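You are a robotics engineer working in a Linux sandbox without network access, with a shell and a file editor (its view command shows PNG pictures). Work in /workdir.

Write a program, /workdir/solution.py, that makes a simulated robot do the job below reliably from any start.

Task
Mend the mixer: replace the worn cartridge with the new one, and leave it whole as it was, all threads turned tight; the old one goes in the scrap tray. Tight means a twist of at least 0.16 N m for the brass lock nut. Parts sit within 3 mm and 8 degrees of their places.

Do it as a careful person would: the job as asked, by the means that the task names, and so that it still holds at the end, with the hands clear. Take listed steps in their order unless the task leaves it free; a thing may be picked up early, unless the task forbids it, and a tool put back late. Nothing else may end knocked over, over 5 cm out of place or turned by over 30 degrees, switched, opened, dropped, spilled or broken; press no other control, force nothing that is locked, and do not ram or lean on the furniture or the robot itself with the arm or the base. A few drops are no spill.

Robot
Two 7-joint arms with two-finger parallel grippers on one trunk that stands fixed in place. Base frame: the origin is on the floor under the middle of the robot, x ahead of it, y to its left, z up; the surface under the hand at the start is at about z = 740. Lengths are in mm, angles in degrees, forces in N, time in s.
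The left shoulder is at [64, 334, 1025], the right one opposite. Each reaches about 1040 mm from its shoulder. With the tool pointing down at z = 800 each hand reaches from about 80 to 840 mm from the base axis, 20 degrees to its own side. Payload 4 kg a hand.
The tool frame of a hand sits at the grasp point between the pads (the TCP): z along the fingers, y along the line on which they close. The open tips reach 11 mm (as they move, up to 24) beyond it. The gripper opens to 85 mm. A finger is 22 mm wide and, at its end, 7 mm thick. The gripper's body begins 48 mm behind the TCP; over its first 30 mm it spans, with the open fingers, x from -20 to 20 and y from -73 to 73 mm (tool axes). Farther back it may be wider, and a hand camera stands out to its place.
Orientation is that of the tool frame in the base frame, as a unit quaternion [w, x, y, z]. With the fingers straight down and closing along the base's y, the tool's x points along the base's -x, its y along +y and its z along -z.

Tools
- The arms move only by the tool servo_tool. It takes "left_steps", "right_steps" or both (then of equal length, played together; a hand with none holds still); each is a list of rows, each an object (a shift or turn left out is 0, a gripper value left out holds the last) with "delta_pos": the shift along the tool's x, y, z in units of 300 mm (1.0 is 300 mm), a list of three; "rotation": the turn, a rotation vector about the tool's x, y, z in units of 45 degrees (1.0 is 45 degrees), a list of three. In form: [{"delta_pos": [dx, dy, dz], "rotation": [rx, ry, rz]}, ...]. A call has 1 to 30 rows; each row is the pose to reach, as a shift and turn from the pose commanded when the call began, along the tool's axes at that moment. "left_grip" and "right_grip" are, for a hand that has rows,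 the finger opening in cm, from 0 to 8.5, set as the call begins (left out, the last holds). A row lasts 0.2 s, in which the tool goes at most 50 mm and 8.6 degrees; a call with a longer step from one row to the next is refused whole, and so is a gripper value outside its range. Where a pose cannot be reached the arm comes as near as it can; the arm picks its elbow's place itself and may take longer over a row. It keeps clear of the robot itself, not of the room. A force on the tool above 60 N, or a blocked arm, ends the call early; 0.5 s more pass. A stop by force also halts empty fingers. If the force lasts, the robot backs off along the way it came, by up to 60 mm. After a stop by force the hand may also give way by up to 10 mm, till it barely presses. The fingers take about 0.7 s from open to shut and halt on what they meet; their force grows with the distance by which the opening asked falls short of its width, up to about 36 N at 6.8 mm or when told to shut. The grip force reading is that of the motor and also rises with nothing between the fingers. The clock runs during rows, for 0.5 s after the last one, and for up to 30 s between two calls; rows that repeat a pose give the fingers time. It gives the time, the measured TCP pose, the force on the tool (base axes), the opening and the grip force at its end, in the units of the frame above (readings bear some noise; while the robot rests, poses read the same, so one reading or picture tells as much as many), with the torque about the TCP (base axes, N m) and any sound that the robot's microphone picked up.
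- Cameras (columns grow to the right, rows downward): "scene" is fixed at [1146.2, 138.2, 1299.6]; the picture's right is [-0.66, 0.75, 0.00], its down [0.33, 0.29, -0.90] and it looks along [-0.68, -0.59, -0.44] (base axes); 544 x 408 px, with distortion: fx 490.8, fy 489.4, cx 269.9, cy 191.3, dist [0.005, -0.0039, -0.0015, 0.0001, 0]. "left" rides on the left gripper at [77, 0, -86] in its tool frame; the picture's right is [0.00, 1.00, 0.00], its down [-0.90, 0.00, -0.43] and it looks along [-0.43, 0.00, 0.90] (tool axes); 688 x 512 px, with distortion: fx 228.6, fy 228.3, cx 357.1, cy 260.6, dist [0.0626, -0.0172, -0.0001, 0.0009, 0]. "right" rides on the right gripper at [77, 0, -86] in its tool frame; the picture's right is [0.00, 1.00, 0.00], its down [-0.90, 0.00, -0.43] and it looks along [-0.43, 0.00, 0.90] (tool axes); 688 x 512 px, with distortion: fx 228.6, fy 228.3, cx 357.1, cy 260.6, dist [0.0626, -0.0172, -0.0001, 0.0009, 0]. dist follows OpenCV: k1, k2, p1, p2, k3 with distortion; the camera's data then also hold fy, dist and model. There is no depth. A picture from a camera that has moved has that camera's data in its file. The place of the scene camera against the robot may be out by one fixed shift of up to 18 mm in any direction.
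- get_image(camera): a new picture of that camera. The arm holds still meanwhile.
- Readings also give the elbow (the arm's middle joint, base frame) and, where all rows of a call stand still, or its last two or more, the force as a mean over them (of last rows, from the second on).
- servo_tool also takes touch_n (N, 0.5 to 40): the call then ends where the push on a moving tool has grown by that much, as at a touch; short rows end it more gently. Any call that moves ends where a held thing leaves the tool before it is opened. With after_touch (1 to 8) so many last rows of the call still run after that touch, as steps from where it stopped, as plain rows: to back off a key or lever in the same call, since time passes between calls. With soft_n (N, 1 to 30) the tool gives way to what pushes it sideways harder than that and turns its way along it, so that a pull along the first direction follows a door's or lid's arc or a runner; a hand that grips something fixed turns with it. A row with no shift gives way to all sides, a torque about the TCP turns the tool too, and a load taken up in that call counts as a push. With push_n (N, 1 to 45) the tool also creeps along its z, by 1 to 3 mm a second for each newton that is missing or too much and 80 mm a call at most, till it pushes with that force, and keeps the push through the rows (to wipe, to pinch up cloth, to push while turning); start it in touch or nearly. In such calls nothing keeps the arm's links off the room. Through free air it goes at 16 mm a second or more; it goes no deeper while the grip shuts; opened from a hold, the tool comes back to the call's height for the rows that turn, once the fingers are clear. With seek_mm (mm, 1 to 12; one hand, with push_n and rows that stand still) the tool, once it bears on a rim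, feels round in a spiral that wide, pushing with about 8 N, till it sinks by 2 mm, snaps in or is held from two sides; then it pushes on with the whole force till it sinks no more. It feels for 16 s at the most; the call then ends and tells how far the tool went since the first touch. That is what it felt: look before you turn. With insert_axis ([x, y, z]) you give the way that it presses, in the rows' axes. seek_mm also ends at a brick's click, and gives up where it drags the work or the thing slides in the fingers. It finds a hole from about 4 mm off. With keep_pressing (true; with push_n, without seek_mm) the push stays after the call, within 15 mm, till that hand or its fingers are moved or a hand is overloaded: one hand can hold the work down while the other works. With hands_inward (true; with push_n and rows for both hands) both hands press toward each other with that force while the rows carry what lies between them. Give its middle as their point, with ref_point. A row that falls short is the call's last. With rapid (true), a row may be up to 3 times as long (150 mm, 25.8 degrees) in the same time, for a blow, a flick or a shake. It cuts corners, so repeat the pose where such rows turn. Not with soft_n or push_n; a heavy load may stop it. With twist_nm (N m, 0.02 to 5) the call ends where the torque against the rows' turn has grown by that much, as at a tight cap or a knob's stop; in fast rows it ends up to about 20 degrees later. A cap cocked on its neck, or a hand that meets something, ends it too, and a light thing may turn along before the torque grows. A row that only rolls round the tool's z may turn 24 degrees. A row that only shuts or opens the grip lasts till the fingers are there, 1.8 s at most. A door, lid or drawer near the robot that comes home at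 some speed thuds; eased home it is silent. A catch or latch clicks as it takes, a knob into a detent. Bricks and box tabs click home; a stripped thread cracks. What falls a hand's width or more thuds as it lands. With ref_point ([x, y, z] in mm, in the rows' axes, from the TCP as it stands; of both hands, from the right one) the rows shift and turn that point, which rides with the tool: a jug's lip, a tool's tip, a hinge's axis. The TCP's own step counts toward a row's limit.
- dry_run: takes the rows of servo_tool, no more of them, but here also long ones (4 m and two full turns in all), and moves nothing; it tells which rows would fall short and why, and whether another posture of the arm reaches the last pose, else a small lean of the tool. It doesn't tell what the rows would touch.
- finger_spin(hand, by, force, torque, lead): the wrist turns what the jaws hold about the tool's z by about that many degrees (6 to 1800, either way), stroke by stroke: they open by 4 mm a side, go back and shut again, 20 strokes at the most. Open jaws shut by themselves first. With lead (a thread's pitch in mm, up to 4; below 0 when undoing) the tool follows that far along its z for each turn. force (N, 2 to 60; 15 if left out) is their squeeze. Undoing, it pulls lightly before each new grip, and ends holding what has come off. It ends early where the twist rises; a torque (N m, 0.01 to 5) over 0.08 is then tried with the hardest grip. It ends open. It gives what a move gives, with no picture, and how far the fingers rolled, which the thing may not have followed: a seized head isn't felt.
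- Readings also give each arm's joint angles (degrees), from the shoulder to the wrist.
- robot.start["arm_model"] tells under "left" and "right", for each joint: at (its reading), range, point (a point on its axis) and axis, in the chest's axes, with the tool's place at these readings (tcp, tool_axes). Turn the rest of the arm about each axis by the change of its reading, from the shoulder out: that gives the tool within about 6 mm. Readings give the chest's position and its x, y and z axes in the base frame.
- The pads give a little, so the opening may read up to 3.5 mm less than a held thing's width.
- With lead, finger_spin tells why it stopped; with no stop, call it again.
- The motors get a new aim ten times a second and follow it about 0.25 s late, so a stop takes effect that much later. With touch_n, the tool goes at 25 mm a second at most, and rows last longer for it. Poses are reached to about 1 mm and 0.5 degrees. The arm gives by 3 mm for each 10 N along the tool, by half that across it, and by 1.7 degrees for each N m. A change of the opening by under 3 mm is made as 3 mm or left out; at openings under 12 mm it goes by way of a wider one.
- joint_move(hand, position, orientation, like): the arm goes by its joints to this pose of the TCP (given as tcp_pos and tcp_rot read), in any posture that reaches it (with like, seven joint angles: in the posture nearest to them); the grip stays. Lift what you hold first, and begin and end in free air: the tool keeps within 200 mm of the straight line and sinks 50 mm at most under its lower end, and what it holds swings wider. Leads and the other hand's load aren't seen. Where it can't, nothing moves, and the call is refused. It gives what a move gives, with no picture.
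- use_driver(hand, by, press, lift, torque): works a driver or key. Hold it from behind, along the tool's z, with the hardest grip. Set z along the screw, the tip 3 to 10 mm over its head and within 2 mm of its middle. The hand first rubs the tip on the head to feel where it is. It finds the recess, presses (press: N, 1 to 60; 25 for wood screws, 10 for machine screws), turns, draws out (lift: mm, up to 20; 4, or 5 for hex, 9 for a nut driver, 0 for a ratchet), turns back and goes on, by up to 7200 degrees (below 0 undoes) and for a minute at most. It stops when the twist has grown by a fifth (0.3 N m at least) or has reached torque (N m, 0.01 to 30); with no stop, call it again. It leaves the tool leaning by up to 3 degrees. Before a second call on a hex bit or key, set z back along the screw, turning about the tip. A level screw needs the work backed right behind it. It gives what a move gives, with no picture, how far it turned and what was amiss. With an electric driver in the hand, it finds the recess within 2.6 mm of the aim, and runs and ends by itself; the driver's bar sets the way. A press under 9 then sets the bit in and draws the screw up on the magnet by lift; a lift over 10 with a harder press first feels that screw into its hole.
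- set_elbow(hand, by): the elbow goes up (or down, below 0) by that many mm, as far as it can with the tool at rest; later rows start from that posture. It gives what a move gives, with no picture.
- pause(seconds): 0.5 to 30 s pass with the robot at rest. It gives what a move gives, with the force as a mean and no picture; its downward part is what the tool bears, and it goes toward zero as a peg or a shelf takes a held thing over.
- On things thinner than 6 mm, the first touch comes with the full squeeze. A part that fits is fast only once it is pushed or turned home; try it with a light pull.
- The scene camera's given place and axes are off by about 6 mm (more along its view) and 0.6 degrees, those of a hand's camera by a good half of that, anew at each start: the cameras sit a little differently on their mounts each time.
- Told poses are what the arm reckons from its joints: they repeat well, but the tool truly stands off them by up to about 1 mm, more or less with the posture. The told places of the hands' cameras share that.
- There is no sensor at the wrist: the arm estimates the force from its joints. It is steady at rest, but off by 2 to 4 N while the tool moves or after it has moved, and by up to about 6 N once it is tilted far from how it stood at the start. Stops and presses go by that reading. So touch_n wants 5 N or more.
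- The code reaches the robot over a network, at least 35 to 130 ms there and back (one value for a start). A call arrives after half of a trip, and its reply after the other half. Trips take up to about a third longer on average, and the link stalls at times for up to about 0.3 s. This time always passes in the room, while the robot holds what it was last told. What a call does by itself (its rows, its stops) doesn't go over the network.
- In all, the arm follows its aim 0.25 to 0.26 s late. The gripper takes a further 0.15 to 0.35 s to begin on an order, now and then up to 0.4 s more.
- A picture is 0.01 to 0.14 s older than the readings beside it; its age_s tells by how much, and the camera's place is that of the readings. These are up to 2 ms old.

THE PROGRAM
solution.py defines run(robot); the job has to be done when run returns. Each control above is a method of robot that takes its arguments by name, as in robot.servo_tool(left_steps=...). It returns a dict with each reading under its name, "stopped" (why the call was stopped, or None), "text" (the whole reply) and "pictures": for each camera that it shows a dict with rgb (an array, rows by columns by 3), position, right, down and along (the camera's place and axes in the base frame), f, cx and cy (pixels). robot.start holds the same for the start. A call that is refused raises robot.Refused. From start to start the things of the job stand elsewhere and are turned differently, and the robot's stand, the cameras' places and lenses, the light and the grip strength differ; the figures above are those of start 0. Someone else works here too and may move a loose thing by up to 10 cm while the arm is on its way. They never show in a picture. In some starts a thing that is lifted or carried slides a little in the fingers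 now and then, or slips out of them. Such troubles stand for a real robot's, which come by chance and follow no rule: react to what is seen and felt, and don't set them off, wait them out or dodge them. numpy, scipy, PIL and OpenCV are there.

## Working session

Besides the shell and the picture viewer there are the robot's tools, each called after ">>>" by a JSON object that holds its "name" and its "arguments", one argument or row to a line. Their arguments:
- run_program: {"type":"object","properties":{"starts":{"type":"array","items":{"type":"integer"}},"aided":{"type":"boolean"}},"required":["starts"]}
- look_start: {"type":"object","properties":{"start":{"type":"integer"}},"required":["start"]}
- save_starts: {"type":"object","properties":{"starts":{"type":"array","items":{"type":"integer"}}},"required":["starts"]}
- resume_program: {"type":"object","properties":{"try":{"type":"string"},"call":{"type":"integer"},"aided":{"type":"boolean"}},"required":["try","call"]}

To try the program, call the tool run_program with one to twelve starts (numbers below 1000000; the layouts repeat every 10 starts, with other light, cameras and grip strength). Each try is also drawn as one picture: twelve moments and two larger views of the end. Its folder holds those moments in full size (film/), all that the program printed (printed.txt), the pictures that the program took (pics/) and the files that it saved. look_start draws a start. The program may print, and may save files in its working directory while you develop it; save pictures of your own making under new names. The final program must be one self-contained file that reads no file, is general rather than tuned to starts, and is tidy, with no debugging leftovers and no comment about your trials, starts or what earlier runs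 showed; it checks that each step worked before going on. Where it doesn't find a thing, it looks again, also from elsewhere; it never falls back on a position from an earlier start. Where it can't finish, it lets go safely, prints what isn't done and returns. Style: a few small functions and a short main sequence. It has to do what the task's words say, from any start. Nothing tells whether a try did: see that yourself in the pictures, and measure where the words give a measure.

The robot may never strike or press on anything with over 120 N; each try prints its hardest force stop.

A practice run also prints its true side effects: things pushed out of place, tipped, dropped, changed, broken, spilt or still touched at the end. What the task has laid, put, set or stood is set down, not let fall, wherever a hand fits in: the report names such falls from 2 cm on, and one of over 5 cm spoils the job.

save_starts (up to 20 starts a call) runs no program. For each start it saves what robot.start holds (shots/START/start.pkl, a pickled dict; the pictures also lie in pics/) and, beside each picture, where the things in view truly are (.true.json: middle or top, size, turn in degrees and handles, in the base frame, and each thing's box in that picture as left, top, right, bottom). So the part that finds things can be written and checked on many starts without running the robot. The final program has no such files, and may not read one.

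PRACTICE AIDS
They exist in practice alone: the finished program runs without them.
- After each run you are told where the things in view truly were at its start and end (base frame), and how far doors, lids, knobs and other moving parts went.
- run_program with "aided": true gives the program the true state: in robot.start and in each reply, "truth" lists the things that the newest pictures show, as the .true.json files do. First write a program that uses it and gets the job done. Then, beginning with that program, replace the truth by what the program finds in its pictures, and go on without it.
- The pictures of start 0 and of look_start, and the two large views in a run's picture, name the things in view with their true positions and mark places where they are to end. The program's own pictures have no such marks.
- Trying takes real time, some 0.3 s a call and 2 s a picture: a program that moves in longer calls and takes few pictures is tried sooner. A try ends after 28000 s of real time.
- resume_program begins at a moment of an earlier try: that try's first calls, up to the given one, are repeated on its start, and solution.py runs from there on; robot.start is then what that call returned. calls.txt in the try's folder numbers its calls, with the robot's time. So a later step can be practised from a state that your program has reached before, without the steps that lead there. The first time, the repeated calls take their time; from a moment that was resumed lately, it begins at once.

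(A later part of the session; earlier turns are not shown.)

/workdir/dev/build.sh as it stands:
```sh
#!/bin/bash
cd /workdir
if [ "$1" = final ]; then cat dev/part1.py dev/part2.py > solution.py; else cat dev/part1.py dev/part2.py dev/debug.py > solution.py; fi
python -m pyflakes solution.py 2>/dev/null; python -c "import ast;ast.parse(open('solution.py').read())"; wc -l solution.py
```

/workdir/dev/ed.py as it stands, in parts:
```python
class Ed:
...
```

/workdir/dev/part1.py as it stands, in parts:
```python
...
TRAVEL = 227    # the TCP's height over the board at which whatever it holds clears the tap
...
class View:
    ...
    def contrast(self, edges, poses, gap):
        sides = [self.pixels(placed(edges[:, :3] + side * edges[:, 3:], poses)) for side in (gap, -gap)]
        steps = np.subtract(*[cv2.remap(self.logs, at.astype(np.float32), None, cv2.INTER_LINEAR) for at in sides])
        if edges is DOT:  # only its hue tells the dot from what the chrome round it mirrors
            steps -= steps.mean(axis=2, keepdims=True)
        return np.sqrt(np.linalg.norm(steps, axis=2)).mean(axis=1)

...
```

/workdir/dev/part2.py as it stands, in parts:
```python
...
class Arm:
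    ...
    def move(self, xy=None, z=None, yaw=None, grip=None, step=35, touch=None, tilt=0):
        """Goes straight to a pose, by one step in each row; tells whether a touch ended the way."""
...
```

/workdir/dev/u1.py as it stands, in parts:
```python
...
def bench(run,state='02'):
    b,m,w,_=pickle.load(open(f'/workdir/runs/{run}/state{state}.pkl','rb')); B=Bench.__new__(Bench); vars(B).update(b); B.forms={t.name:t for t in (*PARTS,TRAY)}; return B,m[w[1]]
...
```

```bash
cd /workdir; cat dev/part2.py | tail -n +421
```

```text
            swept = np.vstack([discs(arm.held, pose + [0, 0, 0, turn]) for turn in (0, 180)])
            return min(room(LEANING_HAND, pose, things), inside(pose, self.board) - 35,
                       gaps(swept, things).min(), inside(swept, self.board).min())
        best = max((pose for pose in poses if inside(pose, self.board) > 35 and arm.can_lean(pose, 0, *LEANS)),
                   key=worth, default=None)
        if best is None or worth(best) < -10:
            raise Stuck(f'there is no room to stand the {arm.held.name} up')
        return best

    def hover(self, thing, pose, arm, turn):
        """Takes a hand over a thing's supposed place: the given hand if it reaches, else the other."""
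        held = self.arm.held
        z = pose[2] + thing.height + (held.hold + 28 if held else 45)
        if not any(one.reaches(pose, z) for one in self.arms):
            return not held and self.lean_over(self.forms[thing.name], pose)
        arm = arm if arm.reaches(pose, z) else self.other(arm)
        self.use(arm)
        part = held or (WORN if thing is TRAY else self.forms[thing.name])
        yaw = arm.azimuth(pose) + np.clip(arm.twist(self.clear_yaw(part, pose) + turn + 90 * part.fallen, pose), *TWIST)
        if room(open_hand(part), [*pose[:2], z, yaw], self.obstacles(but=part)) < 0:
            z = self.floor + TRAVEL
        self.travel(pose, z, yaw, None if held else part.width + 22)
        return True

    def lean_over(self, part, pose):
        """Leans the nearer hand outward over a place that no upright hand reaches; tells whether it could."""
        arm, z = self.nearer(pose), self.floor + TRAVEL
        lack = apart(pose, arm.shoulder) - arm.span(z)
        if not 0 < lack < 160:
            return False
        self.switch(arm)
        outward = arm.azimuth(pose) + 180
        yaw = outward + np.clip(aligned(self.clear_yaw(part, pose) - outward, 0), -30, 30)
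        self.travel(pose, z, yaw, part.width + 22)
        arm.move(pose, tilt=np.degrees(np.arcsin((lack + 15) / WRIST / unit(yaw - outward)[0])))
        return True

    def lean_away(self, part, pose):
        """Leans the hand over a part that an upright hand has no room to grip; tells whether that helps."""
        upright = self.clearance(part, pose, self.clear_yaw(part, pose))
        leaning, yaw, tilt = max(((self.clearance(part, pose, yaw, tilt), yaw, tilt) for yaw in self.grip_yaws(part, pose)
                                  for tilt in LEANS if self.arm.can_lean([*pose[:3], yaw], tilt)), default=(upright, 0, 0))
        if upright > 0 or leaning < max(upright + 5, -8):
            return False
        self.travel(pose, self.floor + TRAVEL, yaw, part.width + 22)
        self.arm.move(tilt=tilt)
        return True

    def inspect(self, thing, arm, shunned):
        """Whether a thing is where it is supposed to be, or near there, seen from right above and from several sides."""
        turns, guess = [70 * self.retries + turn for turn in (0, 120, 240)], self.places[thing.name]
        for _ in range(5):
            if not turns or not self.hover(thing, guess, arm, turns[0]):
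                break
            score = self.spot(self.arm.look(), thing, guess, 150, shunned)
            if score and apart(self.places[thing.name], guess) > 12:
                guess = self.places[thing.name]
            elif score > self.forms[thing.name].needs:
                return True
            else:
                turns.pop(0)
        shunned.append(guess)
        return False

    def locate(self, thing, arm):
        """Finds a thing on the board and makes sure of it from close by; ends with a hand over it."""
        centre, size, yaw = self.board
        stations = [centre + share * max(size) * unit(yaw + 90 * (size[1] > size[0])) for share in (0, -0.3, 0.3)]
        for turn in (90, 0, 180):
            shunned = []
            for station in stations:
                if thing.name in self.places and self.inspect(thing, arm, shunned):
                    return self.places[thing.name]
                if not self.arm.held and not self.arm.reaches(station, self.floor + TRAVEL):
                    self.switch(self.nearer(station))
                yaw = self.tap[3] + (turn if self.arm.allows(self.tap[3] + turn, station) else 90)
                self.travel(station, self.floor + TRAVEL + 20, yaw)
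                self.spot(self.arm.look(), thing, station, 450, shunned)
        raise Stuck(f'the {thing.name} was not found on the board within reach')

    def pick(self, part, arm):
        """Picks a part off the board; where need be, it is first set aside, rolled clear or stood up."""
        top = 0
        for _ in range(12):
            pose, form = self.locate(part, arm), self.forms[part.name]
            if form.rolls and part.height < part.width:  # the ends of a short part look alike
                pose[3] = aligned(pose[3], top)
            if self.arm.aim_tilt > 3 or self.lean_away(form, pose):
                self.set_aside(form, pose)
            elif not (form.rolls and self.roll_clear(form, pose)):
                yaw = self.clear_yaw(form, pose)
                self.travel(pose, self.arm.aim[2] if abs(wrap(yaw - self.arm.aim_yaw)) < 20 else self.floor + TRAVEL, yaw)
                self.lift(form, pose)
                if not form.fallen:
                    return
                top = self.tip_over(backward=abs(self.held_turn) > 90)
        raise Stuck(f'the {part.name} could not be stood up')

    def lift(self, part, pose, tilt=0):
        """Grips the part that the hand is over, and raises it a little."""
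        arm, over = self.arm, pose[:2] + tilt / 4 * unit(self.arm.aim_yaw)
        if any(arm.move(over, pose[2] + height, step=5, touch=10, tilt=tilt) for height in (part.height + 45, part.hold)):
            if arm.place[2] > pose[2] + part.hold + PLATE.height + 3:
                raise Mishap(f'the fingers met something on their way to the {part.name}')
            arm.move(z=arm.place[2] + 2, tilt=tilt)  # a fingertip stands on the foot plate
        arm.grasp(part)
        arm.move(z=arm.aim[2] + 30, step=10, tilt=tilt)
        self.held_turn = wrap(pose[3] - arm.yaw)
        del self.places[part.name]

    def set_aside(self, part, pose):
        """Carries the part that the hand leans over to where an upright hand can take it."""
        arm, tilt, high = self.arm, self.arm.aim_tilt, self.floor + TRAVEL + 40
        self.lift(part, pose, tilt)
        arm.move(z=self.floor + TRAVEL, step=20, tilt=tilt)
        arm.move(arm.within(arm.aim, high), high)
        pose = self.tipping_spot()
        self.travel(pose, high, pose[3])
        arm.move(pose, self.floor + part.hold + 60, tilt=tilt)
        if abs(arm.feel(self.floor + part.hold, tilt)) > 18:
            raise Mishap(f'the {part.name} could not be set down')
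        self.places[part.name] = pose
        arm.release(part.width + 20)
        arm.move(z=self.floor + TRAVEL, tilt=tilt)

    def way_out(self, part, pose):
        """The direction across a lying part in which it has to be rolled to make room for the fingers, or none."""
        for other in PARTS:
            known = self.places.get(other.name, pose)
            if 0 < apart(known, pose) < 130 and not self.spot(self.arm.view, other, known, 60):
                self.places[other.name] = known
        across = unit(pose[3] + 90)

        def worth(shift):
            place = pose + [*shift * across, 0, 0]
            clearance = self.clearance(part, place, self.clear_yaw(part, place))
            return min(clearance, inside(place, self.board) - 20, 0) - abs(shift) / 10
        return np.sign(max(range(-60, 61, 20), key=worth)) * across

    def roll_clear(self, part, pose):
        """Rolls a lying part a little under the fingertips, if it has to be; tells whether it was."""
        arm, way, top = self.arm, self.way_out(part, pose), pose[2] + part.height + TIPS
        if not way.any():
            return False
        yaw = max((yaw for yaw in (pose[3] + 90, pose[3] - 90) if arm.allows(yaw, pose)),
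                  key=lambda yaw: room(open_hand(part), [*pose[:2], top, yaw], self.obstacles(but=part)))
        self.travel(pose[:2] - 8 * way, self.floor + TRAVEL, yaw, grip=0)
        touched = abs(arm.feel(top)) < 8
        if touched:
            arm.move(z=arm.place[2] - 2)
            arm.move(pose[:2] + 28 * way, step=4)
            self.places[part.name] = pose + [*18 * way, 0, 0]
        arm.move(z=self.floor + TRAVEL)
        arm.release(part.width + 22)
        return touched

    def tip_over(self, backward):
        """Raises the held part's end away from the camera, or the other; tells where its underside then faces."""
        arm, form, pose = self.arm, self.arm.held, self.tipping_spot()
        first, last = LEANS[::-1] if backward else LEANS
        self.travel(pose, self.floor + form.hold + 30, pose[3] - aligned(self.held_turn, 0) * bool(form.marks))
        arm.feel(self.floor + form.hold)
        self.places[form.name] = pose
        arm.release(form.width + 10)
        arm.move(z=self.floor + form.hold, yaw=pose[3], tilt=first)
        arm.grasp(form)
        if form is UPTURNED_LEVER:
            self.swing_over(pose, first, last)
        else:
            arm.move(z=self.floor + 70, tilt=first)
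            arm.move(tilt=last)
        arm.feel(self.floor + 27, last)
        arm.release(form.width + 20)
        arm.move(z=self.floor + 140, tilt=last)
        return pose[3] + 180 * backward

    def swing_over(self, pose, first, last):
        """Stands the held lever on its handle's tip and lays it over that; its hub turns between the pads."""
        arm, toward_tip, tilt = self.arm, np.sign(first) * unit(pose[3]), last - 12 * np.sign(first)
        arm.move(z=self.floor + 125, tilt=first)
        arm.move(pose[:2] + 70 * toward_tip, tilt=tilt)
        arm.feel(self.floor + 100, tilt)
        for along, height in ((40, 90), (10, 62), (0, 34)):
            arm.move(pose[:2] + along * toward_tip, self.floor + height, step=5, tilt=last)

    def set_down(self, pose, yaw):
        """Stands the held part at a pose, and lets go only once it is borne; tells whether it was."""
        arm, part = self.arm, self.arm.held
        self.travel(pose, pose[2] + part.hold + 30, yaw)
        if abs(arm.feel(pose[2] + part.hold)) > 18:
            return False
        self.places[part.name], self.forms[part.name] = pose, part
        arm.release(part.width + 20)
        arm.move(z=pose[2] + part.height + 45, step=25)
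        return True

    def park(self, shared=False):
        """Sets the held part down on a free spot of the board."""
        part, shunned = self.arm.held, []
        for _ in range(3):
            pose = self.free_spot(part, self.tap[3], shared, shunned)
            yaw = self.tap[3] - self.held_turn if part is LEVER else self.clear_yaw(part, pose)
            if self.set_down(pose, yaw):
                return self.locate(part, self.arm)
            shunned.append(pose)
        raise Stuck(f'the {part.name} could not be set down')

    def use(self, arm):
        """Changes to an arm; a held part is passed on by way of the board."""
        part = self.arm.held
        if part and arm is not self.arm:
            self.park(shared=True)
            self.pick(part, arm)
        self.switch(arm)


# ---------------------------------------------------------------- The steps of the job

def turn_nut(bench, angle):
    """Turns the lock nut by one stroke, with a new grip; tells whether a rising twist stopped that."""
    arm = bench.arm
    arm.release(NUT.width + 10)
    arm.move(bench.tap)
    arm.roll(TWIST[angle < 0] - arm.twist(arm.aim_yaw, arm.aim))
    arm.grasp(NUT)
    bench.thread = max(bench.thread - angle, 0)
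    return arm.roll(angle, PITCH * angle / 360, twist_nm=0.5)


def unscrew(bench):
    """Undoes the lock nut until it follows a light pull."""
    arm = bench.arm
    for _ in range(12):
        if bench.thread > 0:
            turn_nut(bench, min(bench.thread + 60, STROKE))
        elif arm.move(z=arm.aim[2] + 10, step=2, touch=8):
            turn_nut(bench, -100)  # a nut that has caught on its thread's start only turns inward
        else:
            return
    arm.release(NUT.width + 20)
    raise Stuck('the lock nut does not come off')


def screw_home(bench):
    """Runs the lock nut down in long strokes, then tightens it by feel."""
    arm = bench.arm
    while bench.thread < THREAD - STROKE:
        if turn_nut(bench, -STROKE):
            unscrew(bench)
            raise Mishap('the lock nut did not take its thread')
    arm.held, bench.thread = None, THREAD
    for _ in range(4):
        reply = arm.read(bench.robot.finger_spin(hand=arm.hand, by=900, lead=PITCH, force=20, torque=TIGHT))
        arm.settle()
        if 'torque asked' in (reply['stopped'] or '') and reply.get('fingers rolled', 0) < 20:
            return
    raise Stuck('the lock nut does not get tight')


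def press_shroud(bench):
    """Presses on the shroud's top with the fingertips until it snaps in."""
    arm, top = bench.arm, bench.floor + SHROUD.seat + SHROUD.height + TIPS
    for force in (32, 38, 44):
        if 'snap' in arm.told:
            return
        arm.move(bench.tap, top + 30, step=20)
        arm.move(grip=28)
        arm.move(z=top + 8)
        if abs(arm.feel(top)) > 5:
            raise Mishap('the shroud is not felt in its place')
        arm.press(force)
    if 'snap' not in arm.told:
        raise Stuck('the shroud does not snap in')


def lift_off(bench, part):
    """Takes a part off the tap; tells whether it was there."""
    bench.switch(bench.main)
    arm, view = bench.arm, bench.view_tap(part.width + 20)
    if part is SHROUD and bench.on_tap(view, part):
        bench.true_up(view.fit(part.edges, np.r_[bench.tap[:2], bench.floor + part.seat, arm.yaw], [1.5, 1.5, 0, 0]))
    try:
        if part is LEVER:
            bench.held_turn = bench.see_lever()[3] - arm.yaw
        arm.move(bench.tap, bench.floor + TRAVEL - 20)
        if not arm.move(z=bench.seat(part) + part.hold, step=5, touch=10):
            arm.grasp(part)
    except Mishap:
        arm.release(part.width + 20)
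        return False
    if not arm.held:
        raise Mishap(f'the fingers met something on their way to the {part.name}')
    if part is NUT:
        unscrew(bench)
    arm.move(bench.tap, bench.floor + TRAVEL, step=10)
    return True


def take(bench, part):
    """Gets a part into a hand, from the tap or from the board."""
    if bench.arm.held and bench.arm.held is not part:
        bench.park()
    if not bench.arm.held and (part.name in bench.places or not lift_off(bench, part)):
        bench.pick(part, bench.main)


def take_off(bench, part):
    """Moves a part from the tap to a free spot of the board."""
    take(bench, part)
    bench.park()


def scrap(bench, part):
    """Stands a part in the scrap tray."""
    take(bench, part)
    for _ in range(3):
        pose = bench.locate(TRAY, bench.arm) + [0, 0, 4, 0]
        if bench.set_down(pose, bench.arm.aim_yaw):
            break
    if bench.arm.held or apart(bench.locate(part, bench.arm), pose) > 30:
        raise Mishap(f'the {part.name} is not in the tray')


def put_on(bench, part):
    """Puts a part in its place on the tap and makes it fast."""
    if part.name not in bench.places:  # it has slipped, and may lie askew
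        take_off(bench, part)
    take(bench, part)
    bench.use(bench.main)
    arm, view = bench.arm, bench.view_tap()
    guess = np.r_[arm.place - [0, 0, part.hold + 2], arm.yaw + (bench.held_turn if part is LEVER else 0)]
    held = view.fit(part.edges, guess, [0, 0, 4, 2 * (part is LEVER)])
    seat = bench.seat(part) + arm.place[2] - held[2]
    arm.move(bench.tap, yaw=arm.yaw + (wrap(bench.tap[3] + bench.lever_set - held[3]) if part is LEVER else 0))
    arm.told = ''
    if not arm.insert(seat):
        if part is NUT:
            unscrew(bench)
        bench.park()
        raise Mishap(f'the {part.name} did not go to its seat')
    if part is NUT:
        screw_home(bench)
    else:
        arm.release(part.width + 20)
    if part is SHROUD:
        press_shroud(bench)
    arm.move(z=bench.floor + TRAVEL, step=25)
    if not bench.on_tap(bench.view_tap(85), part):
        raise Mishap(f'the {part.name} is not seen to sit as it should')


def prepare(bench, _):
    """Finds and measures the tap, and notes how its lever is turned."""
    bench.survey()
    bench.calibrate()
    bench.view_tap()
    lever = bench.see_lever()
    bench.true_up(lever)
    bench.lever_set = lever[3] - bench.tap[3]


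def attempt(bench, step, part):
    """Does a step, again after each mishap."""
    for bench.retries in range(RETRIES + 1):
        try:
            return step(bench, part)
        except Mishap as mishap:
            if bench.retries == RETRIES:
                raise
            print(f'Trying again: {mishap}.')
            if not bench.arm.held:
                bench.arm.release(max(bench.arm.opening, part.width + 20))
            bench.arm.move(z=min(bench.arm.aim[2] + 60, bench.floor + TRAVEL), step=10, tilt=bench.arm.aim_tilt)


def withdraw(bench):
    """Sets down what is still held and takes the hand away."""
    if bench.arm.held:
        bench.park()
    bench.switch(bench.other(bench.arm))


def run(robot):
    bench, undone = Bench(robot), []
    steps = [(prepare, PLATE), *[(take_off, part) for part in (LEVER, SHROUD, NUT, RING)], (take, WORN), (scrap, WORN),
             *[(put_on, part) for part in (NEW, RING, NUT, SHROUD, LEVER)]]
    while steps:
        step, part = steps.pop(0)
        try:
            attempt(bench, step, part)
        except (Stuck, robot.Refused) as reason:
            print(f'Given up: {reason}.')
            undone.append((step, part))
            if step is not scrap:  # the mixer can be put together wherever the old cartridge lies
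                break
    print(*[f'Not done: {step.__name__} {part.name}.' for step, part in undone + steps] or ['The mixer is mended.'], sep='\n')
    try:
        withdraw(bench)
    except (Stuck, robot.Refused) as reason:
        print(f'The hand could not withdraw: {reason}.')
```

```bash
cd /workdir/dev; cp part1.py part1_v6.py; cp part2.py part2_v6.py; python - <<'E'
from ed import Ed
e=Ed('part2.py')
e("merit = score + view.contrast(form.edges, pose[None], 1)[0]","merit = score + 1.5 * view.contrast(form.edges, pose[None], 1)[0]")
e("""            bench.arm.move(z=min(bench.arm.aim[2] + 60, bench.floor + TRAVEL), step=10, tilt=bench.arm.aim_tilt)
""","""            with suppress(Mishap):
                bench.arm.move(z=min(bench.arm.aim[2] + 60, bench.floor + TRAVEL), step=10, tilt=bench.arm.aim_tilt)
""")
E
cat ed.py; grep -n "1.5 \* view" part2.py; grep -n "suppress" part2.py; cat res.sh; cat far.py; cat debug.py; ls ../ ; ls ../runs 2>/dev/null | tail -20
```

```text
class Ed:
    def __init__(s,p): s.p='/workdir/dev/'+p; s.s=open(s.p).read()
    def __call__(s,a,b):
        assert s.s.count(a)==1,(s.s.count(a),a); s.s=s.s.replace(a,b); open(s.p,'w').write(s.s)
    def between(s,a,b,new):
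        assert s.s.count(a)==1,(s.s.count(a),a); i=s.s.index(a); j=s.s.index(b,i+1); s.s=s.s[:i]+new+s.s[j:]; open(s.p,'w').write(s.s)
364:                merit = score + 1.5 * view.contrast(form.edges, pose[None], 1)[0]
175:        with suppress(self.robot.Refused):
793:            with suppress(Mishap):
#!/bin/bash
# res.sh RUN STATE [LAST_STEP]
cd /workdir; dev/build.sh
cat >> solution.py <<F
RESUME = '$1/state$2.pkl'
_attempt2 = attempt
def attempt(bench, step, part):
    if STEP[0] >= ${3:-$((10#$2))}: return
    return _attempt2(bench, step, part)
F


def displace(bench, part, rng):
    arm = bench.arm
    for _ in range(20000):
        t = np.r_[bench.tap[:2] + rng.uniform(-450, 450, 2), bench.floor, 0]
        near = bench.nearer(t)
        stale = t - np.r_[rng.uniform(50, 100) * unit(near.azimuth(t) + rng.uniform(-50, 50)), 0, 0]
        d = apart(t, near.shoulder)
        if 722 < d < 800 and inside(t, bench.board) > (100 if part is LEVER else 35) and inside(stale, bench.board) > 25 and near.reaches(stale, bench.floor + 136) and \
           min(gaps(discs(part, p), bench.obstacles(but=part)).min() for p in (t, stale)) > 35 and \
           gaps(np.array([[*(t[:2] - 70 * unit(near.azimuth(t))), 55, 0]]), discs(PLATE, bench.tap)[[0, 3, 5, 7, 9]]).min() > 0: break
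    else:
        print('INJECT none'); return
    bench.pick(part, near); bench.use(near); arm = bench.arm
    spot, tilt = bench.tipping_spot(), 28
    bench.set_down(spot, spot[3])
    arm.move(spot[:2] + 7 * unit(spot[3]), z=bench.floor + part.hold, tilt=tilt, step=8); arm.grasp(part); arm.move(z=bench.floor + TRAVEL, tilt=tilt)
    arm.move(t, yaw=arm.azimuth(t) + 180 + rng.uniform(-15, 15), tilt=tilt)
    arm.feel(bench.floor + part.hold, tilt); arm.release(part.width + 20)
    arm.move(z=bench.floor + TRAVEL, tilt=tilt)
    stale[3] = bench.tap[3]
    bench.places[part.name] = stale
    bench.rise(); bench.switch(bench.main); bench.view_tap()
    print('INJECT far', part.name, t, round(d), 'stale', stale)

_attempt3, RNG3 = attempt, np.random.default_rng(int(time.time()))
def attempt(bench, step, part):
    if step is put_on:
        try: displace(bench, part, RNG3)
        except Stuck as e:
            print('INJECT failed', e); bench.arm.move(z=bench.arm.aim[2] + 40, tilt=bench.arm.aim_tilt)
    return _attempt3(bench, step, part)


# ================================================================ DEV ONLY
import pickle, time, sys
np.set_printoptions(precision=1, suppress=True, linewidth=170)
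TRUTH, COUNT, NOW, LAST, CALLS = {}, [0], [0.], [None], [0]
NAMES = {'lever': 'tap lever', 'shroud': 'chrome shroud', 'lock nut': 'brass lock nut'}

def _note(r):
    for t in r.get('truth') or []:
        if 'centre' in t and 'size' in t:
            old = TRUTH.get(t['name'])
            if old is None or np.abs(np.subtract(old['centre'], t['centre'])).max() > 1.5 or abs(old['tilt'] - t['tilt']) > 1:
                print('        TRUE', t['name'], t['centre'], 'yaw', t['yaw'], 'tilt', t['tilt'], t['foot_top_z'])
            TRUTH[t['name']] = t

def _true(thing):
    t = TRUTH.get(NAMES.get(thing.name, thing.name))
    if t is None: return None
    c = np.array(t['centre'][:2])
    return np.r_[c + 38 * unit(t['yaw']) if thing is LEVER else c, t['foot_top_z'][0], t['yaw'] + 180, t['tilt']]

class Proxy:
    def __init__(s, robot): s.robot, s.start, s.Refused = robot, robot.start, robot.Refused; LAST[0] = robot.start
    def __getattr__(s, name):
        def call(**kw):
            CALLS[0] += 1; r = getattr(s.robot, name)(**kw)
            hand = kw.get('hand') or kw.get('camera') or ('left' if 'left_steps' in kw else 'right')
            if name != 'get_image': NOW[0] = r['time']; LAST[0] = r
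            if name == 'get_image':
                _note(r); r0 = r; COUNT[0] += 1; p = r['pictures'][hand]
                f = sys._getframe(2); tag = f.f_code.co_name + '_' + f.f_back.f_code.co_name
                nm = 'v%03d_%s' % (COUNT[0], tag)
                cv2.imwrite(nm + '.png', p['rgb'][:, :, ::-1])
                h = hand if hand != 'scene' else 'left'; r = LAST[0]
                pickle.dump(dict({k: v for k, v in p.items() if k != 'rgb'}, tcp=np.array(r[h + '_tcp_pos']), q=np.roll(r[h + '_tcp_rot'], -1), hand=hand, opening=r[h + '_opening'], truth=dict(TRUTH)), open(nm + '.pkl', 'wb'))
                print(f'[{r["time"]:.1f}] look {nm}')
                return r0
            g = lambda k: r[hand + '_' + k]
            yaw = heading(Rotation.from_quat(np.roll(g('tcp_rot'), -1)).apply([-1, 0, 0]))
            tilt = -np.degrees(np.arcsin(Rotation.from_quat(np.roll(g('tcp_rot'), -1)).apply([-1, 0, 0])[2])); tilt = f' tilt {tilt:.0f}' if abs(tilt) > 3 else ''
            extra = [l[:140] for l in r['text'].split('\n') if l and not l.startswith(('stopped', 'left_', 'right_', 'chest', 'time', 'pictures', 'left joints', 'right joints'))]
            opts = {k: v for k, v in kw.items() if 'steps' not in k and k not in ('hand', 'position', 'orientation', 'like')}
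            f, st = sys._getframe(1), []
            while f and f.f_code.co_name != 'attempt' and len(st) < 5:
                if f.f_code.co_name not in ('servo', 'move', '_inject'): st.append(f.f_code.co_name)
                f = f.f_back
            print(f"[{r['time']:.1f}] {'<'.join(st[:2])} {hand[0]} {np.array(g('tcp_pos'))} yaw {yaw:.1f}{tilt} F {np.array(g('wrist_force'))} T {g('torque')[2]:.2f} open {g('opening')} J {np.round(g('joint angles')).astype(int)} {opts or ''} {'STOP ' + r['stopped'].replace('stopped in ', '').replace('the force on the tool changed by as much as was asked; the commanded', 'TOUCH|').split('|')[0][:260] if r['stopped'] else ''} {extra or ''}")
            return r
        return call

def _log(cls, name, fmt):
    old = getattr(cls, name)
    def new(self, *a, **k):
        t = time.process_time(); r = old(self, *a, **k)
        print('      .', name, fmt(self, r, *a, **k), '(%.1fs)' % (time.process_time() - t) if time.process_time() - t > 1 else ''); return r
    setattr(cls, name, new)

def _err(thing, pose):
    t = _true(thing)
    return '' if t is None else f'ERR {pose[:3] - t[:3]} tilt {t[4]}' + (f' yaw {wrap(pose[3] - t[3]):.1f}' if thing is LEVER else '')
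def _fit(v, r, edges, pose, spread):
    th = [t for t in (*PARTS, TRAY, PLATE, *FALLEN) if t.edges is edges]
    return f"{th[0].name + _kind(th[0]) if th else 'dot'} {r} from {np.array(pose)} c {v.contrast(edges, r[None], 1)[0]:.2f} " + min([_err(t, r) for t in th] or [''], key=len)
_kind = lambda t: '' if not t.fallen else '-lying' if t.marks else '-upturned'
_log(Bench, 'tipping_spot', lambda b, r: f'{r} r {apart(r, b.arm.shoulder):.0f} tw {b.arm.twist(r[3], r):.0f} room {room(LEANING_HAND, r, b.obstacles(b.arm.held)):.0f}')
_log(Bench, 'spot', lambda b, r, v, t, *a: f'{t.name}{_kind(b.forms[t.name]) if r else ""} {b.places.get(t.name)} {r:.2f} ' + (_err(t, b.places[t.name]) if r else ''))
_log(View, 'search', lambda v, r, thing, c, rad, *a: f'{thing.name}{_kind(thing)} r{rad} {r[0]} {r[1]:.2f} {_err(thing, r[0]) if r[1] else 0}')
_log(View, 'fit', _fit)
_log(View, 'blue_patch', lambda v, r, *a: r)
_log(Bench, 'calibrate', lambda b, r: f'mount {np.round(b.arm.mount * 10)}/10 tap {b.tap} floor {b.floor:.1f}')
_log(Bench, 'true_up', lambda b, r, p: f'tap {b.tap} offset {b.offset}')
_log(Bench, 'on_tap', lambda b, r, v, part: f'{part.name} {r} {v.match(part.rings[:1], (b.tap + [0, 0, part.seat, 0])[None])[0]:.2f}')
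_log(Bench, 'free_spot', lambda b, r, part, *a: f'{part.name} {r}')
_log(Arm, 'feel', lambda a, r, *z: f'{r:.1f}')
_attempt, _run, STEP = attempt, run, [0]
RESUME = RESUME_FIX = None
def attempt(bench, step, part):
    STEP[0] += 1
    if RESUME:
        k = int(RESUME[-6:-4])
        if STEP[0] < k: return
        if STEP[0] == k:
            b, arms, which, truth = pickle.load(open('/workdir/runs/' + RESUME, 'rb'))
            vars(bench).update(b); bench.arm, bench.main = [bench.arms[i] for i in which]; TRUTH.update(truth)
            for a, m in zip(bench.arms, arms): a.mount = m
            bench.forms = {t.name: t for t in (*PARTS, TRAY)}; vars(bench).pop('variations', 0)
            if RESUME_FIX: RESUME_FIX(bench)
    pickle.dump(({k: v for k, v in vars(bench).items() if k not in ('robot', 'arms', 'arm', 'main', "forms")}, [a.mount for a in bench.arms],
                 [bench.arms.index(a) for a in (bench.arm, bench.main)], TRUTH), open('state%02d.pkl' % STEP[0], 'wb'))
    print(f'=== [{NOW[0]:.0f}] step {STEP[0]} after call {CALLS[0]}:', step.__name__, part.name); return _attempt(bench, step, part)
def run(robot):
    if 'arm_model' not in robot.start: robot.start['arm_model'] = pickle.load(open('/workdir/shots/0/start.pkl', 'rb'))['arm_model']
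    _note(robot.start); _run(Proxy(robot)); print(' ' * 2600)
dev
pics
runs
shots
solution.py
start0
046_start22
046_start23
046_start24
046_start25
046_start26
046_start27
046_start28
046_start29
047_start21
048_start23
049_start25
050_start124
051_start20
051_start21
051_start22
051_start24
051_start25
051_start26
051_start27
051_start29
```

```bash
cd /workdir/runs/051_start29; grep -n "===\|INJECT\|lean_away\|set_aside\|Trying\|Given\|mended" printed.txt | cut -c1-200 | head -50; wc -l calls.txt; ls *.pkl | grep state; cat ../../dev/near.py
```

```text
5:=== [0] step 1 after call 0: prepare tap
68:=== [66] step 2 after call 26: take_off lever
84:INJECT lever 19
85:Trying again: the lever was dropped.
199:[198.6] travel<lean_away r [ 700.2 -210.9  978.5] yaw 179.1 F [ 1.1 -0.9 -1.9] T -0.09 open 64.8 J [14 53 11 35 -9 92 -8] {'right_grip': 6.4}  
200:[201.1] lean_away<pick r [ 700.4 -211.1  978.4] yaw 179.0 tilt 52 F [ 1.2 -1.9 -2. ] T 0.06 open 64.8 J [ 38  30  30 109  -3  -5 -16]   
205:[214.9] lift<set_aside r [ 687.2 -210.9  807.1] yaw 179.2 tilt 51 F [ 2.1 -1.  -1.3] T -0.04 open 41.6 J [ 33  50  22 116  -6 -32 -20]   
206:[217.4] set_aside<pick r [ 686.9 -211.6  978.2] yaw 179.2 tilt 52 F [ 0.5 -1.8 -2.1] T 0.14 open 41.6 J [ 40  29  31 112  -6  -7 -13]   
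208:[224.2] set_aside<pick r [ 496.9 -588.6  976.1] yaw -140.7 tilt 52 F [ 0.2  0.3 -1.2] T -0.10 open 41.6 J [-66  36 -10  94 130 -69 -56]   
209:[226.0] set_aside<pick r [ 497.2 -588.5  835.8] yaw -140.1 tilt 52 F [ 1.5 -0.5 -1.6] T 0.00 open 41.6 J [-67  51 -13  98 126 -55 -40]   
212:[230.8] release<set_aside r [ 497.7 -588.7  784.4] yaw -139.9 tilt 52 F [ 1.2  0.2 -0.1] T -0.03 open 62.1 J [-67  57 -12  98 124 -52 -35] {'right_grip': 6.2}  
213:[232.8] set_aside<pick r [ 496.9 -588.4  978. ] yaw -139.9 tilt 52 F [ 0.9 -1.5 -2.5] T 0.12 open 61.6 J [-65  36 -10  94 130 -69 -56]   
218:Trying again: the right hand did not get where it was sent.
249:Trying again: the right hand did not get where it was sent.
253:Trying again: the right hand did not get where it was sent.
256:Given up: the right hand did not get where it was sent.
122 calls.txt
state01.pkl
state02.pkl


_lift_off, DONE, RNG = lift_off, set(), [None]
def lift_off(bench, part):
    ok = _lift_off(bench, part); arm = bench.arm
    if ok and part.name not in DONE and part.name in WHICH:
        DONE.add(part.name); rng = RNG[0]
        spot = bench.free_spot(part, bench.tap[3]); way = unit(heading(spot[:2] - arm.aim[:2])); s = rng.uniform(0, 45)
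        arm.held = None
        if part is LEVER and s < 25:
            arm.move(z=arm.aim[2] - rng.uniform(15, 30)); arm.move(z=bench.floor + TRAVEL, step=10, grip=part.width + 7)
        else:
            arm.move(arm.aim[:2] + s * way); arm.move(arm.aim[:2] + 70 * way, grip=part.width + 7)
        print('INJECT', part.name, f'{s:.0f}')
        raise Mishap(f'the {part.name} was dropped')
    return ok
_run3, WHICH = run, []
def run(robot):
    RNG[0] = np.random.default_rng(int(robot.start['pictures']['left']['rgb'].sum()))
    WHICH.extend(RNG[0].choice([p.name for p in (LEVER, SHROUD, NUT, RING, WORN)], 3, replace=False))
    _run3(robot)
_attempt3 = attempt
def attempt(bench, step, part):
    if STEP[0] >= 7 or (len(DONE) == 3 and step is not scrap): return
    return _attempt3(bench, step, part)
```

```bash
cd /workdir; dev/build.sh; cat dev/near.py >> solution.py
```

```text
1213 solution.py
```

>>> {"name": "run_program", "arguments": {
  "starts": [29,20],
  "aided": true
}}

```text
start 29: the program ran to its end; ended at 721 s after 318 calls; force stops 0; side effects: none; picture: runs/052_start29/film.png
truly, at the start (base frame, mm): new cartridge middle [549.0, -288.0, 796.0], turned -134.0 degrees; tap lever middle [699.0, -320.0, 913.0], turned -135.0 degrees; chrome shroud middle [672.0, -347.0, 877.0], turned -135.0 degrees; scrap tray top [501.0, -448.0, 755.0], turned 41.0 degrees; scrap tray middle [501.0, -448.0, 763.0], turned -139.0 degrees
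truly, at the end (base frame, mm): new cartridge middle [549.0, -288.0, 796.0], turned -134.0 degrees; thrust ring middle [612.0, -497.0, 755.0], turned 153.0 degrees; tap lever middle [659.0, -180.0, 763.0], turned -134.0 degrees; brass lock nut middle [434.0, -568.0, 772.0], turned -100.0 degrees; chrome shroud middle [513.0, -588.0, 775.0], turned -135.0 degrees; worn cartridge middle [493.0, -454.0, 800.0], turned -135.0 degrees; scrap tray top [490.0, -455.0, 755.0], turned 35.0 degrees; scrap tray middle [490.0, -455.0, 763.0], turned -145.0 degrees

start 20: the program ran to its end; ended at 460 s after 201 calls; force stops 0; side effects: mixer shroud on the floor; picture: runs/052_start20/film.png
truly, at the start (base frame, mm): new cartridge middle [477.0, -357.0, 796.0], turned -7.0 degrees; tap lever middle [699.0, -320.0, 913.0], turned -135.0 degrees; chrome shroud middle [672.0, -347.0, 877.0], turned -135.0 degrees; scrap tray top [465.0, -513.0, 755.0], turned 30.0 degrees; scrap tray middle [465.0, -513.0, 763.0], turned -150.0 degrees
truly, at the end (base frame, mm): new cartridge middle [477.0, -357.0, 796.0], turned -7.0 degrees; tap lever middle [606.0, -228.0, 763.0], turned -125.0 degrees; brass lock nut middle [672.0, -347.0, 875.0], turned -135.0 degrees; chrome shroud middle [-27.0, 575.0, 24.0], turned -112.0 degrees; worn cartridge middle [672.0, -347.0, 872.0], turned -135.0 degrees; scrap tray top [465.0, -513.0, 755.0], turned 30.0 degrees; scrap tray middle [465.0, -513.0, 763.0], turned -150.0 degrees
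```

```bash
cd /workdir/runs; for r in 052_start29 052_start20; do echo $r; grep -n "===\|INJECT\|lean_away\|set_aside\|Trying\|Given\|mended\|Not done" $r/printed.txt | cut -c1-200 | head -60; done
```

```text
052_start29
5:=== [0] step 1 after call 0: prepare tap
68:=== [64] step 2 after call 26: take_off lever
84:INJECT lever 34
85:Trying again: the lever was dropped.
179:=== [198] step 3 after call 93: take_off shroud
211:=== [233] step 4 after call 108: take_off lock nut
247:INJECT lock nut 10
248:Trying again: the lock nut was dropped.
380:=== [487] step 5 after call 212: take_off thrust ring
394:INJECT thrust ring 42
395:Trying again: the thrust ring was dropped.
433:Trying again: the thrust ring is not in the fingers.
477:[597.4] travel<lean_away r [ 614.8 -384.6  978.9] yaw 30.4 F [ 0.9 -0.4 -1.6] T -0.09 open 55.7 J [ -11   37  -10   67    6   76 -148] {'right_grip': 5.7}  
478:[599.1] lean_away<pick r [ 614.4 -384.7  978.7] yaw 30.7 tilt -33 F [ 1.9 -1.2 -0.1] T -0.12 open 55.7 J [ -39   27  -29   99  -19   35 -121]   
483:[612.5] lift<set_aside r [ 607.2 -388.3  816.3] yaw 30.4 tilt -33 F [ 1.7 -1.2 -1. ] T -0.04 open 34.4 J [ -41   45  -32  109  -22   10 -107]   
484:[615.0] set_aside<pick r [ 607.4 -389.5  978.2] yaw 30.4 tilt -33 F [-0.1  1.9 -3.2] T -0.12 open 34.4 J [ -41   26  -29  100  -20   35 -119]   
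485:[616.8] set_aside<pick r [ 607.9 -388.5 1017.9] yaw 30.3 F [-0.3 -0.2 -2. ] T 0.13 open 34.4 J [ -11   36  -10   62    6   83 -148]   
487:[621.8] travel<set_aside r [ 359.5 -494.9 1017.8] yaw 62.0 F [ 0.7  0.  -0.4] T 0.17 open 34.4 J [-40   7 -12 104   2  69 -91]   
488:[623.8] set_aside<pick r [ 359.9 -494.6  836.5] yaw 62.2 tilt -33 F [ 0.6  1.  -0.9] T 0.01 open 34.4 J [-68  36 -17 117 -28  46 -43]   
491:[629.1] release<set_aside r [ 360.  -494.8  776.9] yaw 62.2 tilt -33 F [ 1.4 -0.7 -1.5] T 0.13 open 55.7 J [-68  45 -18 118 -28  37 -39] {'right_grip': 5.5}  
492:[631.1] set_aside<pick r [ 359.6 -495.2  978.2] yaw 62.1 tilt -33 F [ 0.6  1.1 -2.7] T -0.17 open 55.7 J [-69  19 -18 108 -26  70 -54]   
528:=== [676] step 6 after call 298: scrap worn cartridge
560:The mixer is mended.
052_start20
5:=== [0] step 1 after call 0: prepare tap
67:=== [63] step 2 after call 25: take_off lever
95:=== [86] step 3 after call 39: take_off shroud
114:INJECT shroud 12
115:Trying again: the shroud was dropped.
540:Given up: the shroud was not found on the board within reach.
541:Not done: take_off shroud.
542:Not done: take_off lock nut.
543:Not done: take_off thrust ring.
544:Not done: take worn cartridge.
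545:Not done: scrap worn cartridge.
546:Not done: put_on new cartridge.
547:Not done: put_on thrust ring.
548:Not done: put_on lock nut.
549:Not done: put_on shroud.
550:Not done: put_on lever.
```

```bash
cd /workdir; dev/build.sh final; cp solution.py dev/solution_final_c.py; grep -n "print\|pickle\|open(" solution.py
```

```text
1119 solution.py
1088:            print(f'Trying again: {mishap}.')
1111:            print(f'Given up: {reason}.')
1115:    print(*[f'Not done: {step.__name__} {part.name}.' for step, part in undone + steps] or ['The mixer is mended.'], sep='\n')
1119:        print(f'The hand could not withdraw: {reason}.')
```

>>> {"name": "run_program", "arguments": {
  "starts": [130,131,132,133,134,135,136,137,138,139]
}}

```text
start 130: the program ran to its end; ended at 544 s after 225 calls; force stops 0; side effects: none; picture: runs/053_start130/film.png
truly, at the start (base frame, mm): new cartridge middle [477.0, -357.0, 796.0], turned -7.0 degrees; tap lever middle [699.0, -320.0, 913.0], turned -135.0 degrees; chrome shroud middle [672.0, -347.0, 877.0], turned -135.0 degrees; scrap tray top [465.0, -513.0, 755.0], turned 30.0 degrees; scrap tray middle [465.0, -513.0, 763.0], turned -150.0 degrees
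truly, at the end (base frame, mm): new cartridge middle [672.0, -347.0, 872.0], turned -7.0 degrees; tap lever middle [700.0, -320.0, 913.0], turned -135.0 degrees; chrome shroud middle [672.0, -347.0, 877.0], turned -136.0 degrees; worn cartridge middle [467.0, -513.0, 800.0], turned -135.0 degrees; scrap tray top [465.0, -513.0, 755.0], turned 30.0 degrees; scrap tray middle [465.0, -513.0, 763.0], turned -150.0 degrees
The mixer is mended.

start 131: the program ran to its end; ended at 516 s after 224 calls; force stops 0; side effects: none; picture: runs/053_start131/film.png
truly, at the start (base frame, mm): new cartridge middle [399.0, 22.0, 796.0], turned -100.0 degrees; tap lever middle [521.0, 218.0, 913.0], turned -90.0 degrees; chrome shroud middle [521.0, 180.0, 877.0], turned -90.0 degrees; scrap tray top [514.0, -68.0, 755.0], turned -134.0 degrees; mixer tap body middle [521.0, 217.0, 809.0], turned -90.0 degrees; blue work board middle [476.0, 210.0, 745.0], turned -90.0 degrees; scrap tray middle [514.0, -68.0, 763.0], turned 46.0 degrees
truly, at the end (base frame, mm): tap lever middle [521.0, 219.0, 913.0], turned -90.0 degrees; chrome shroud middle [522.0, 180.0, 877.0], turned -89.0 degrees; worn cartridge middle [518.0, -68.0, 800.0], turned -91.0 degrees; scrap tray top [514.0, -68.0, 755.0], turned -134.0 degrees
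The mixer is mended.

start 132: the program ran to its end; ended at 513 s after 219 calls; force stops 0; side effects: none; picture: runs/053_start132/film.png
truly, at the start (base frame, mm): new cartridge middle [397.0, -87.0, 796.0], turned -63.0 degrees; tap lever middle [521.0, 218.0, 913.0], turned -90.0 degrees; chrome shroud middle [521.0, 180.0, 877.0], turned -90.0 degrees; scrap tray top [496.0, -120.0, 755.0], turned 90.0 degrees; mixer tap body middle [521.0, 217.0, 809.0], turned -90.0 degrees; scrap tray middle [496.0, -120.0, 763.0], turned -90.0 degrees; blue work board middle [476.0, 210.0, 745.0], turned -90.0 degrees
truly, at the end (base frame, mm): tap lever middle [521.0, 219.0, 913.0], turned -90.0 degrees; chrome shroud middle [520.0, 180.0, 877.0], turned -90.0 degrees; worn cartridge middle [495.0, -118.0, 800.0], turned -90.0 degrees; scrap tray top [496.0, -120.0, 755.0], turned 90.0 degrees
The mixer is mended.

start 133: the program ran to its end; ended at 539 s after 222 calls; force stops 0; side effects: none; picture: runs/053_start133/film.png
truly, at the start (base frame, mm): new cartridge middle [576.0, -145.0, 796.0], turned 130.0 degrees; tap lever middle [571.0, 68.0, 913.0], turned -90.0 degrees; chrome shroud middle [571.0, 30.0, 877.0], turned -90.0 degrees; scrap tray top [546.0, -270.0, 755.0], turned 90.0 degrees; scrap tray middle [546.0, -270.0, 763.0], turned -90.0 degrees; mixer tap body middle [571.0, 67.0, 809.0], turned -90.0 degrees; blue work board middle [526.0, 60.0, 745.0], turned -90.0 degrees
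truly, at the end (base frame, mm): new cartridge middle [572.0, 30.0, 872.0], turned 135.0 degrees; tap lever middle [572.0, 69.0, 913.0], turned -90.0 degrees; chrome shroud middle [571.0, 30.0, 877.0], turned -90.0 degrees; worn cartridge middle [547.0, -268.0, 800.0], turned -96.0 degrees; scrap tray top [546.0, -270.0, 755.0], turned 90.0 degrees; scrap tray middle [546.0, -270.0, 763.0], turned -90.0 degrees
The mixer is mended.

start 134: the program ran to its end; ended at 302 s after 126 calls; force stops 0; side effects: mixer nut on the floor; picture: runs/053_start134/film.png
truly, at the start (base frame, mm): new cartridge middle [357.0, -45.0, 796.0], turned -102.0 degrees; tap lever middle [521.0, 218.0, 913.0], turned -90.0 degrees; chrome shroud middle [521.0, 180.0, 877.0], turned -90.0 degrees; scrap tray top [496.0, -120.0, 755.0], turned 90.0 degrees; mixer tap body middle [521.0, 217.0, 809.0], turned -90.0 degrees; scrap tray middle [496.0, -120.0, 763.0], turned -90.0 degrees; blue work board middle [476.0, 210.0, 745.0], turned -90.0 degrees
truly, at the end (base frame, mm): new cartridge middle [357.0, -45.0, 796.0], turned -102.0 degrees; thrust ring middle [521.0, 180.0, 887.0], turned -90.0 degrees; tap lever middle [402.0, 298.0, 763.0], turned -89.0 degrees; chrome shroud middle [391.0, 160.0, 775.0], turned -90.0 degrees; worn cartridge middle [521.0, 180.0, 872.0], turned -90.0 degrees; scrap tray top [496.0, -120.0, 755.0], turned 90.0 degrees
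Trying again: the lock nut is not in the fingers.
Given up: the lock nut was not found on the board within reach.
Not done: take_off lock nut.
Not done: take_off thrust ring.
Not done: take worn cartridge.
Not done: scrap worn cartridge.
Not done: put_on new cartridge.
Not done: put_on thrust ring.
Not done: put_on lock nut.
Not done: put_on shroud.
Not done: put_on lever.

start 135: the program ran to its end; ended at 513 s after 218 calls; force stops 0; side effects: none; picture: runs/053_start135/film.png
truly, at the start (base frame, mm): new cartridge middle [667.0, -71.0, 796.0], turned -177.0 degrees; tap lever middle [621.0, 118.0, 913.0], turned -90.0 degrees; chrome shroud middle [621.0, 80.0, 877.0], turned -90.0 degrees; scrap tray top [460.0, -76.0, 755.0], turned 96.0 degrees; scrap tray middle [460.0, -76.0, 763.0], turned -84.0 degrees; mixer tap body middle [621.0, 117.0, 809.0], turned -90.0 degrees
truly, at the end (base frame, mm): new cartridge middle [667.0, -71.0, 796.0], turned -177.0 degrees; tap lever middle [510.0, 228.0, 763.0], turned -90.0 degrees; brass lock nut middle [621.0, 80.0, 875.0], turned -90.0 degrees; chrome shroud middle [416.0, 3.0, 771.0], turned 17.0 degrees; worn cartridge middle [621.0, 80.0, 872.0], turned -90.0 degrees; scrap tray top [460.0, -76.0, 755.0], turned 96.0 degrees
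Trying again: the shroud is not in the fingers.
Given up: the shroud was not found on the board within reach.
Not done: take_off shroud.
Not done: take_off lock nut.
Not done: take_off thrust ring.
Not done: take worn cartridge.
Not done: scrap worn cartridge.
Not done: put_on new cartridge.
Not done: put_on thrust ring.
Not done: put_on lock nut.
Not done: put_on shroud.
Not done: put_on lever.

start 136: the program ran to its end; ended at 543 s after 226 calls; force stops 0; side effects: none; picture: runs/053_start136/film.png
truly, at the start (base frame, mm): new cartridge middle [375.0, -446.0, 796.0], turned 24.0 degrees; tap lever middle [593.0, -426.0, 913.0], turned -135.0 degrees; chrome shroud middle [566.0, -453.0, 877.0], turned -135.0 degrees; scrap tray top [337.0, -648.0, 755.0], turned 45.0 degrees; mixer tap body middle [593.0, -427.0, 809.0], turned -135.0 degrees; scrap tray middle [337.0, -648.0, 763.0], turned -135.0 degrees; blue work board middle [556.0, -400.0, 745.0], turned -135.0 degrees
truly, at the end (base frame, mm): new cartridge middle [567.0, -453.0, 872.0], turned 23.0 degrees; tap lever middle [594.0, -426.0, 913.0], turned -135.0 degrees; chrome shroud middle [567.0, -453.0, 877.0], turned -134.0 degrees; worn cartridge middle [339.0, -646.0, 800.0], turned -135.0 degrees; scrap tray top [337.0, -648.0, 755.0], turned 45.0 degrees; scrap tray middle [337.0, -648.0, 763.0], turned -135.0 degrees; mixer tap body middle [593.0, -427.0, 809.0], turned -135.0 degrees; blue work board middle [556.0, -400.0, 745.0], turned -135.0 degrees
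The mixer is mended.

start 137: the program ran to its end; ended at 556 s after 239 calls; force stops 0; side effects: none; picture: runs/053_start137/film.png
truly, at the start (base frame, mm): new cartridge middle [585.0, -61.0, 796.0], turned -37.0 degrees; tap lever middle [621.0, 118.0, 913.0], turned -90.0 degrees; chrome shroud middle [621.0, 80.0, 877.0], turned -90.0 degrees; scrap tray top [572.0, -189.0, 755.0], turned -180.0 degrees; mixer tap body middle [621.0, 117.0, 809.0], turned -90.0 degrees; blue work board middle [576.0, 110.0, 745.0], turned -90.0 degrees; scrap tray middle [572.0, -189.0, 763.0], turned 0.0 degrees
truly, at the end (base frame, mm): tap lever middle [622.0, 119.0, 913.0], turned -90.0 degrees; chrome shroud middle [622.0, 80.0, 877.0], turned -89.0 degrees; worn cartridge middle [574.0, -189.0, 800.0], turned -90.0 degrees; scrap tray top [573.0, -189.0, 755.0], turned -180.0 degrees
The mixer is mended.

start 138: the program ran to its end; ended at 533 s after 221 calls; force stops 0; side effects: none; picture: runs/053_start138/film.png
truly, at the start (base frame, mm): new cartridge middle [682.0, 38.0, 796.0], turned -96.0 degrees; tap lever middle [721.0, 218.0, 913.0], turned -90.0 degrees; chrome shroud middle [721.0, 180.0, 877.0], turned -90.0 degrees; scrap tray top [605.0, -96.0, 755.0], turned 129.0 degrees
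truly, at the end (base frame, mm): tap lever middle [721.0, 219.0, 913.0], turned -90.0 degrees; chrome shroud middle [721.0, 180.0, 877.0], turned -98.0 degrees; worn cartridge middle [604.0, -93.0, 800.0], turned -90.0 degrees
The mixer is mended.

start 139: the program ran to its end; ended at 605 s after 248 calls; force stops 0; side effects: none; picture: runs/053_start139/film.png
truly, at the start (base frame, mm): new cartridge middle [549.0, -289.0, 796.0], turned -134.0 degrees; tap lever middle [699.0, -320.0, 913.0], turned -135.0 degrees; chrome shroud middle [672.0, -347.0, 877.0], turned -135.0 degrees; scrap tray top [501.0, -448.0, 755.0], turned 41.0 degrees; scrap tray middle [501.0, -448.0, 763.0], turned -139.0 degrees
truly, at the end (base frame, mm): new cartridge middle [673.0, -347.0, 872.0], turned -134.0 degrees; tap lever middle [700.0, -320.0, 913.0], turned -135.0 degrees; chrome shroud middle [673.0, -347.0, 877.0], turned -135.0 degrees; worn cartridge middle [503.0, -447.0, 800.0], turned -135.0 degrees; scrap tray top [501.0, -448.0, 755.0], turned 41.0 degrees; scrap tray middle [501.0, -448.0, 763.0], turned -139.0 degrees
Trying again: the lock nut is not in the fingers.
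The mixer is mended.
```

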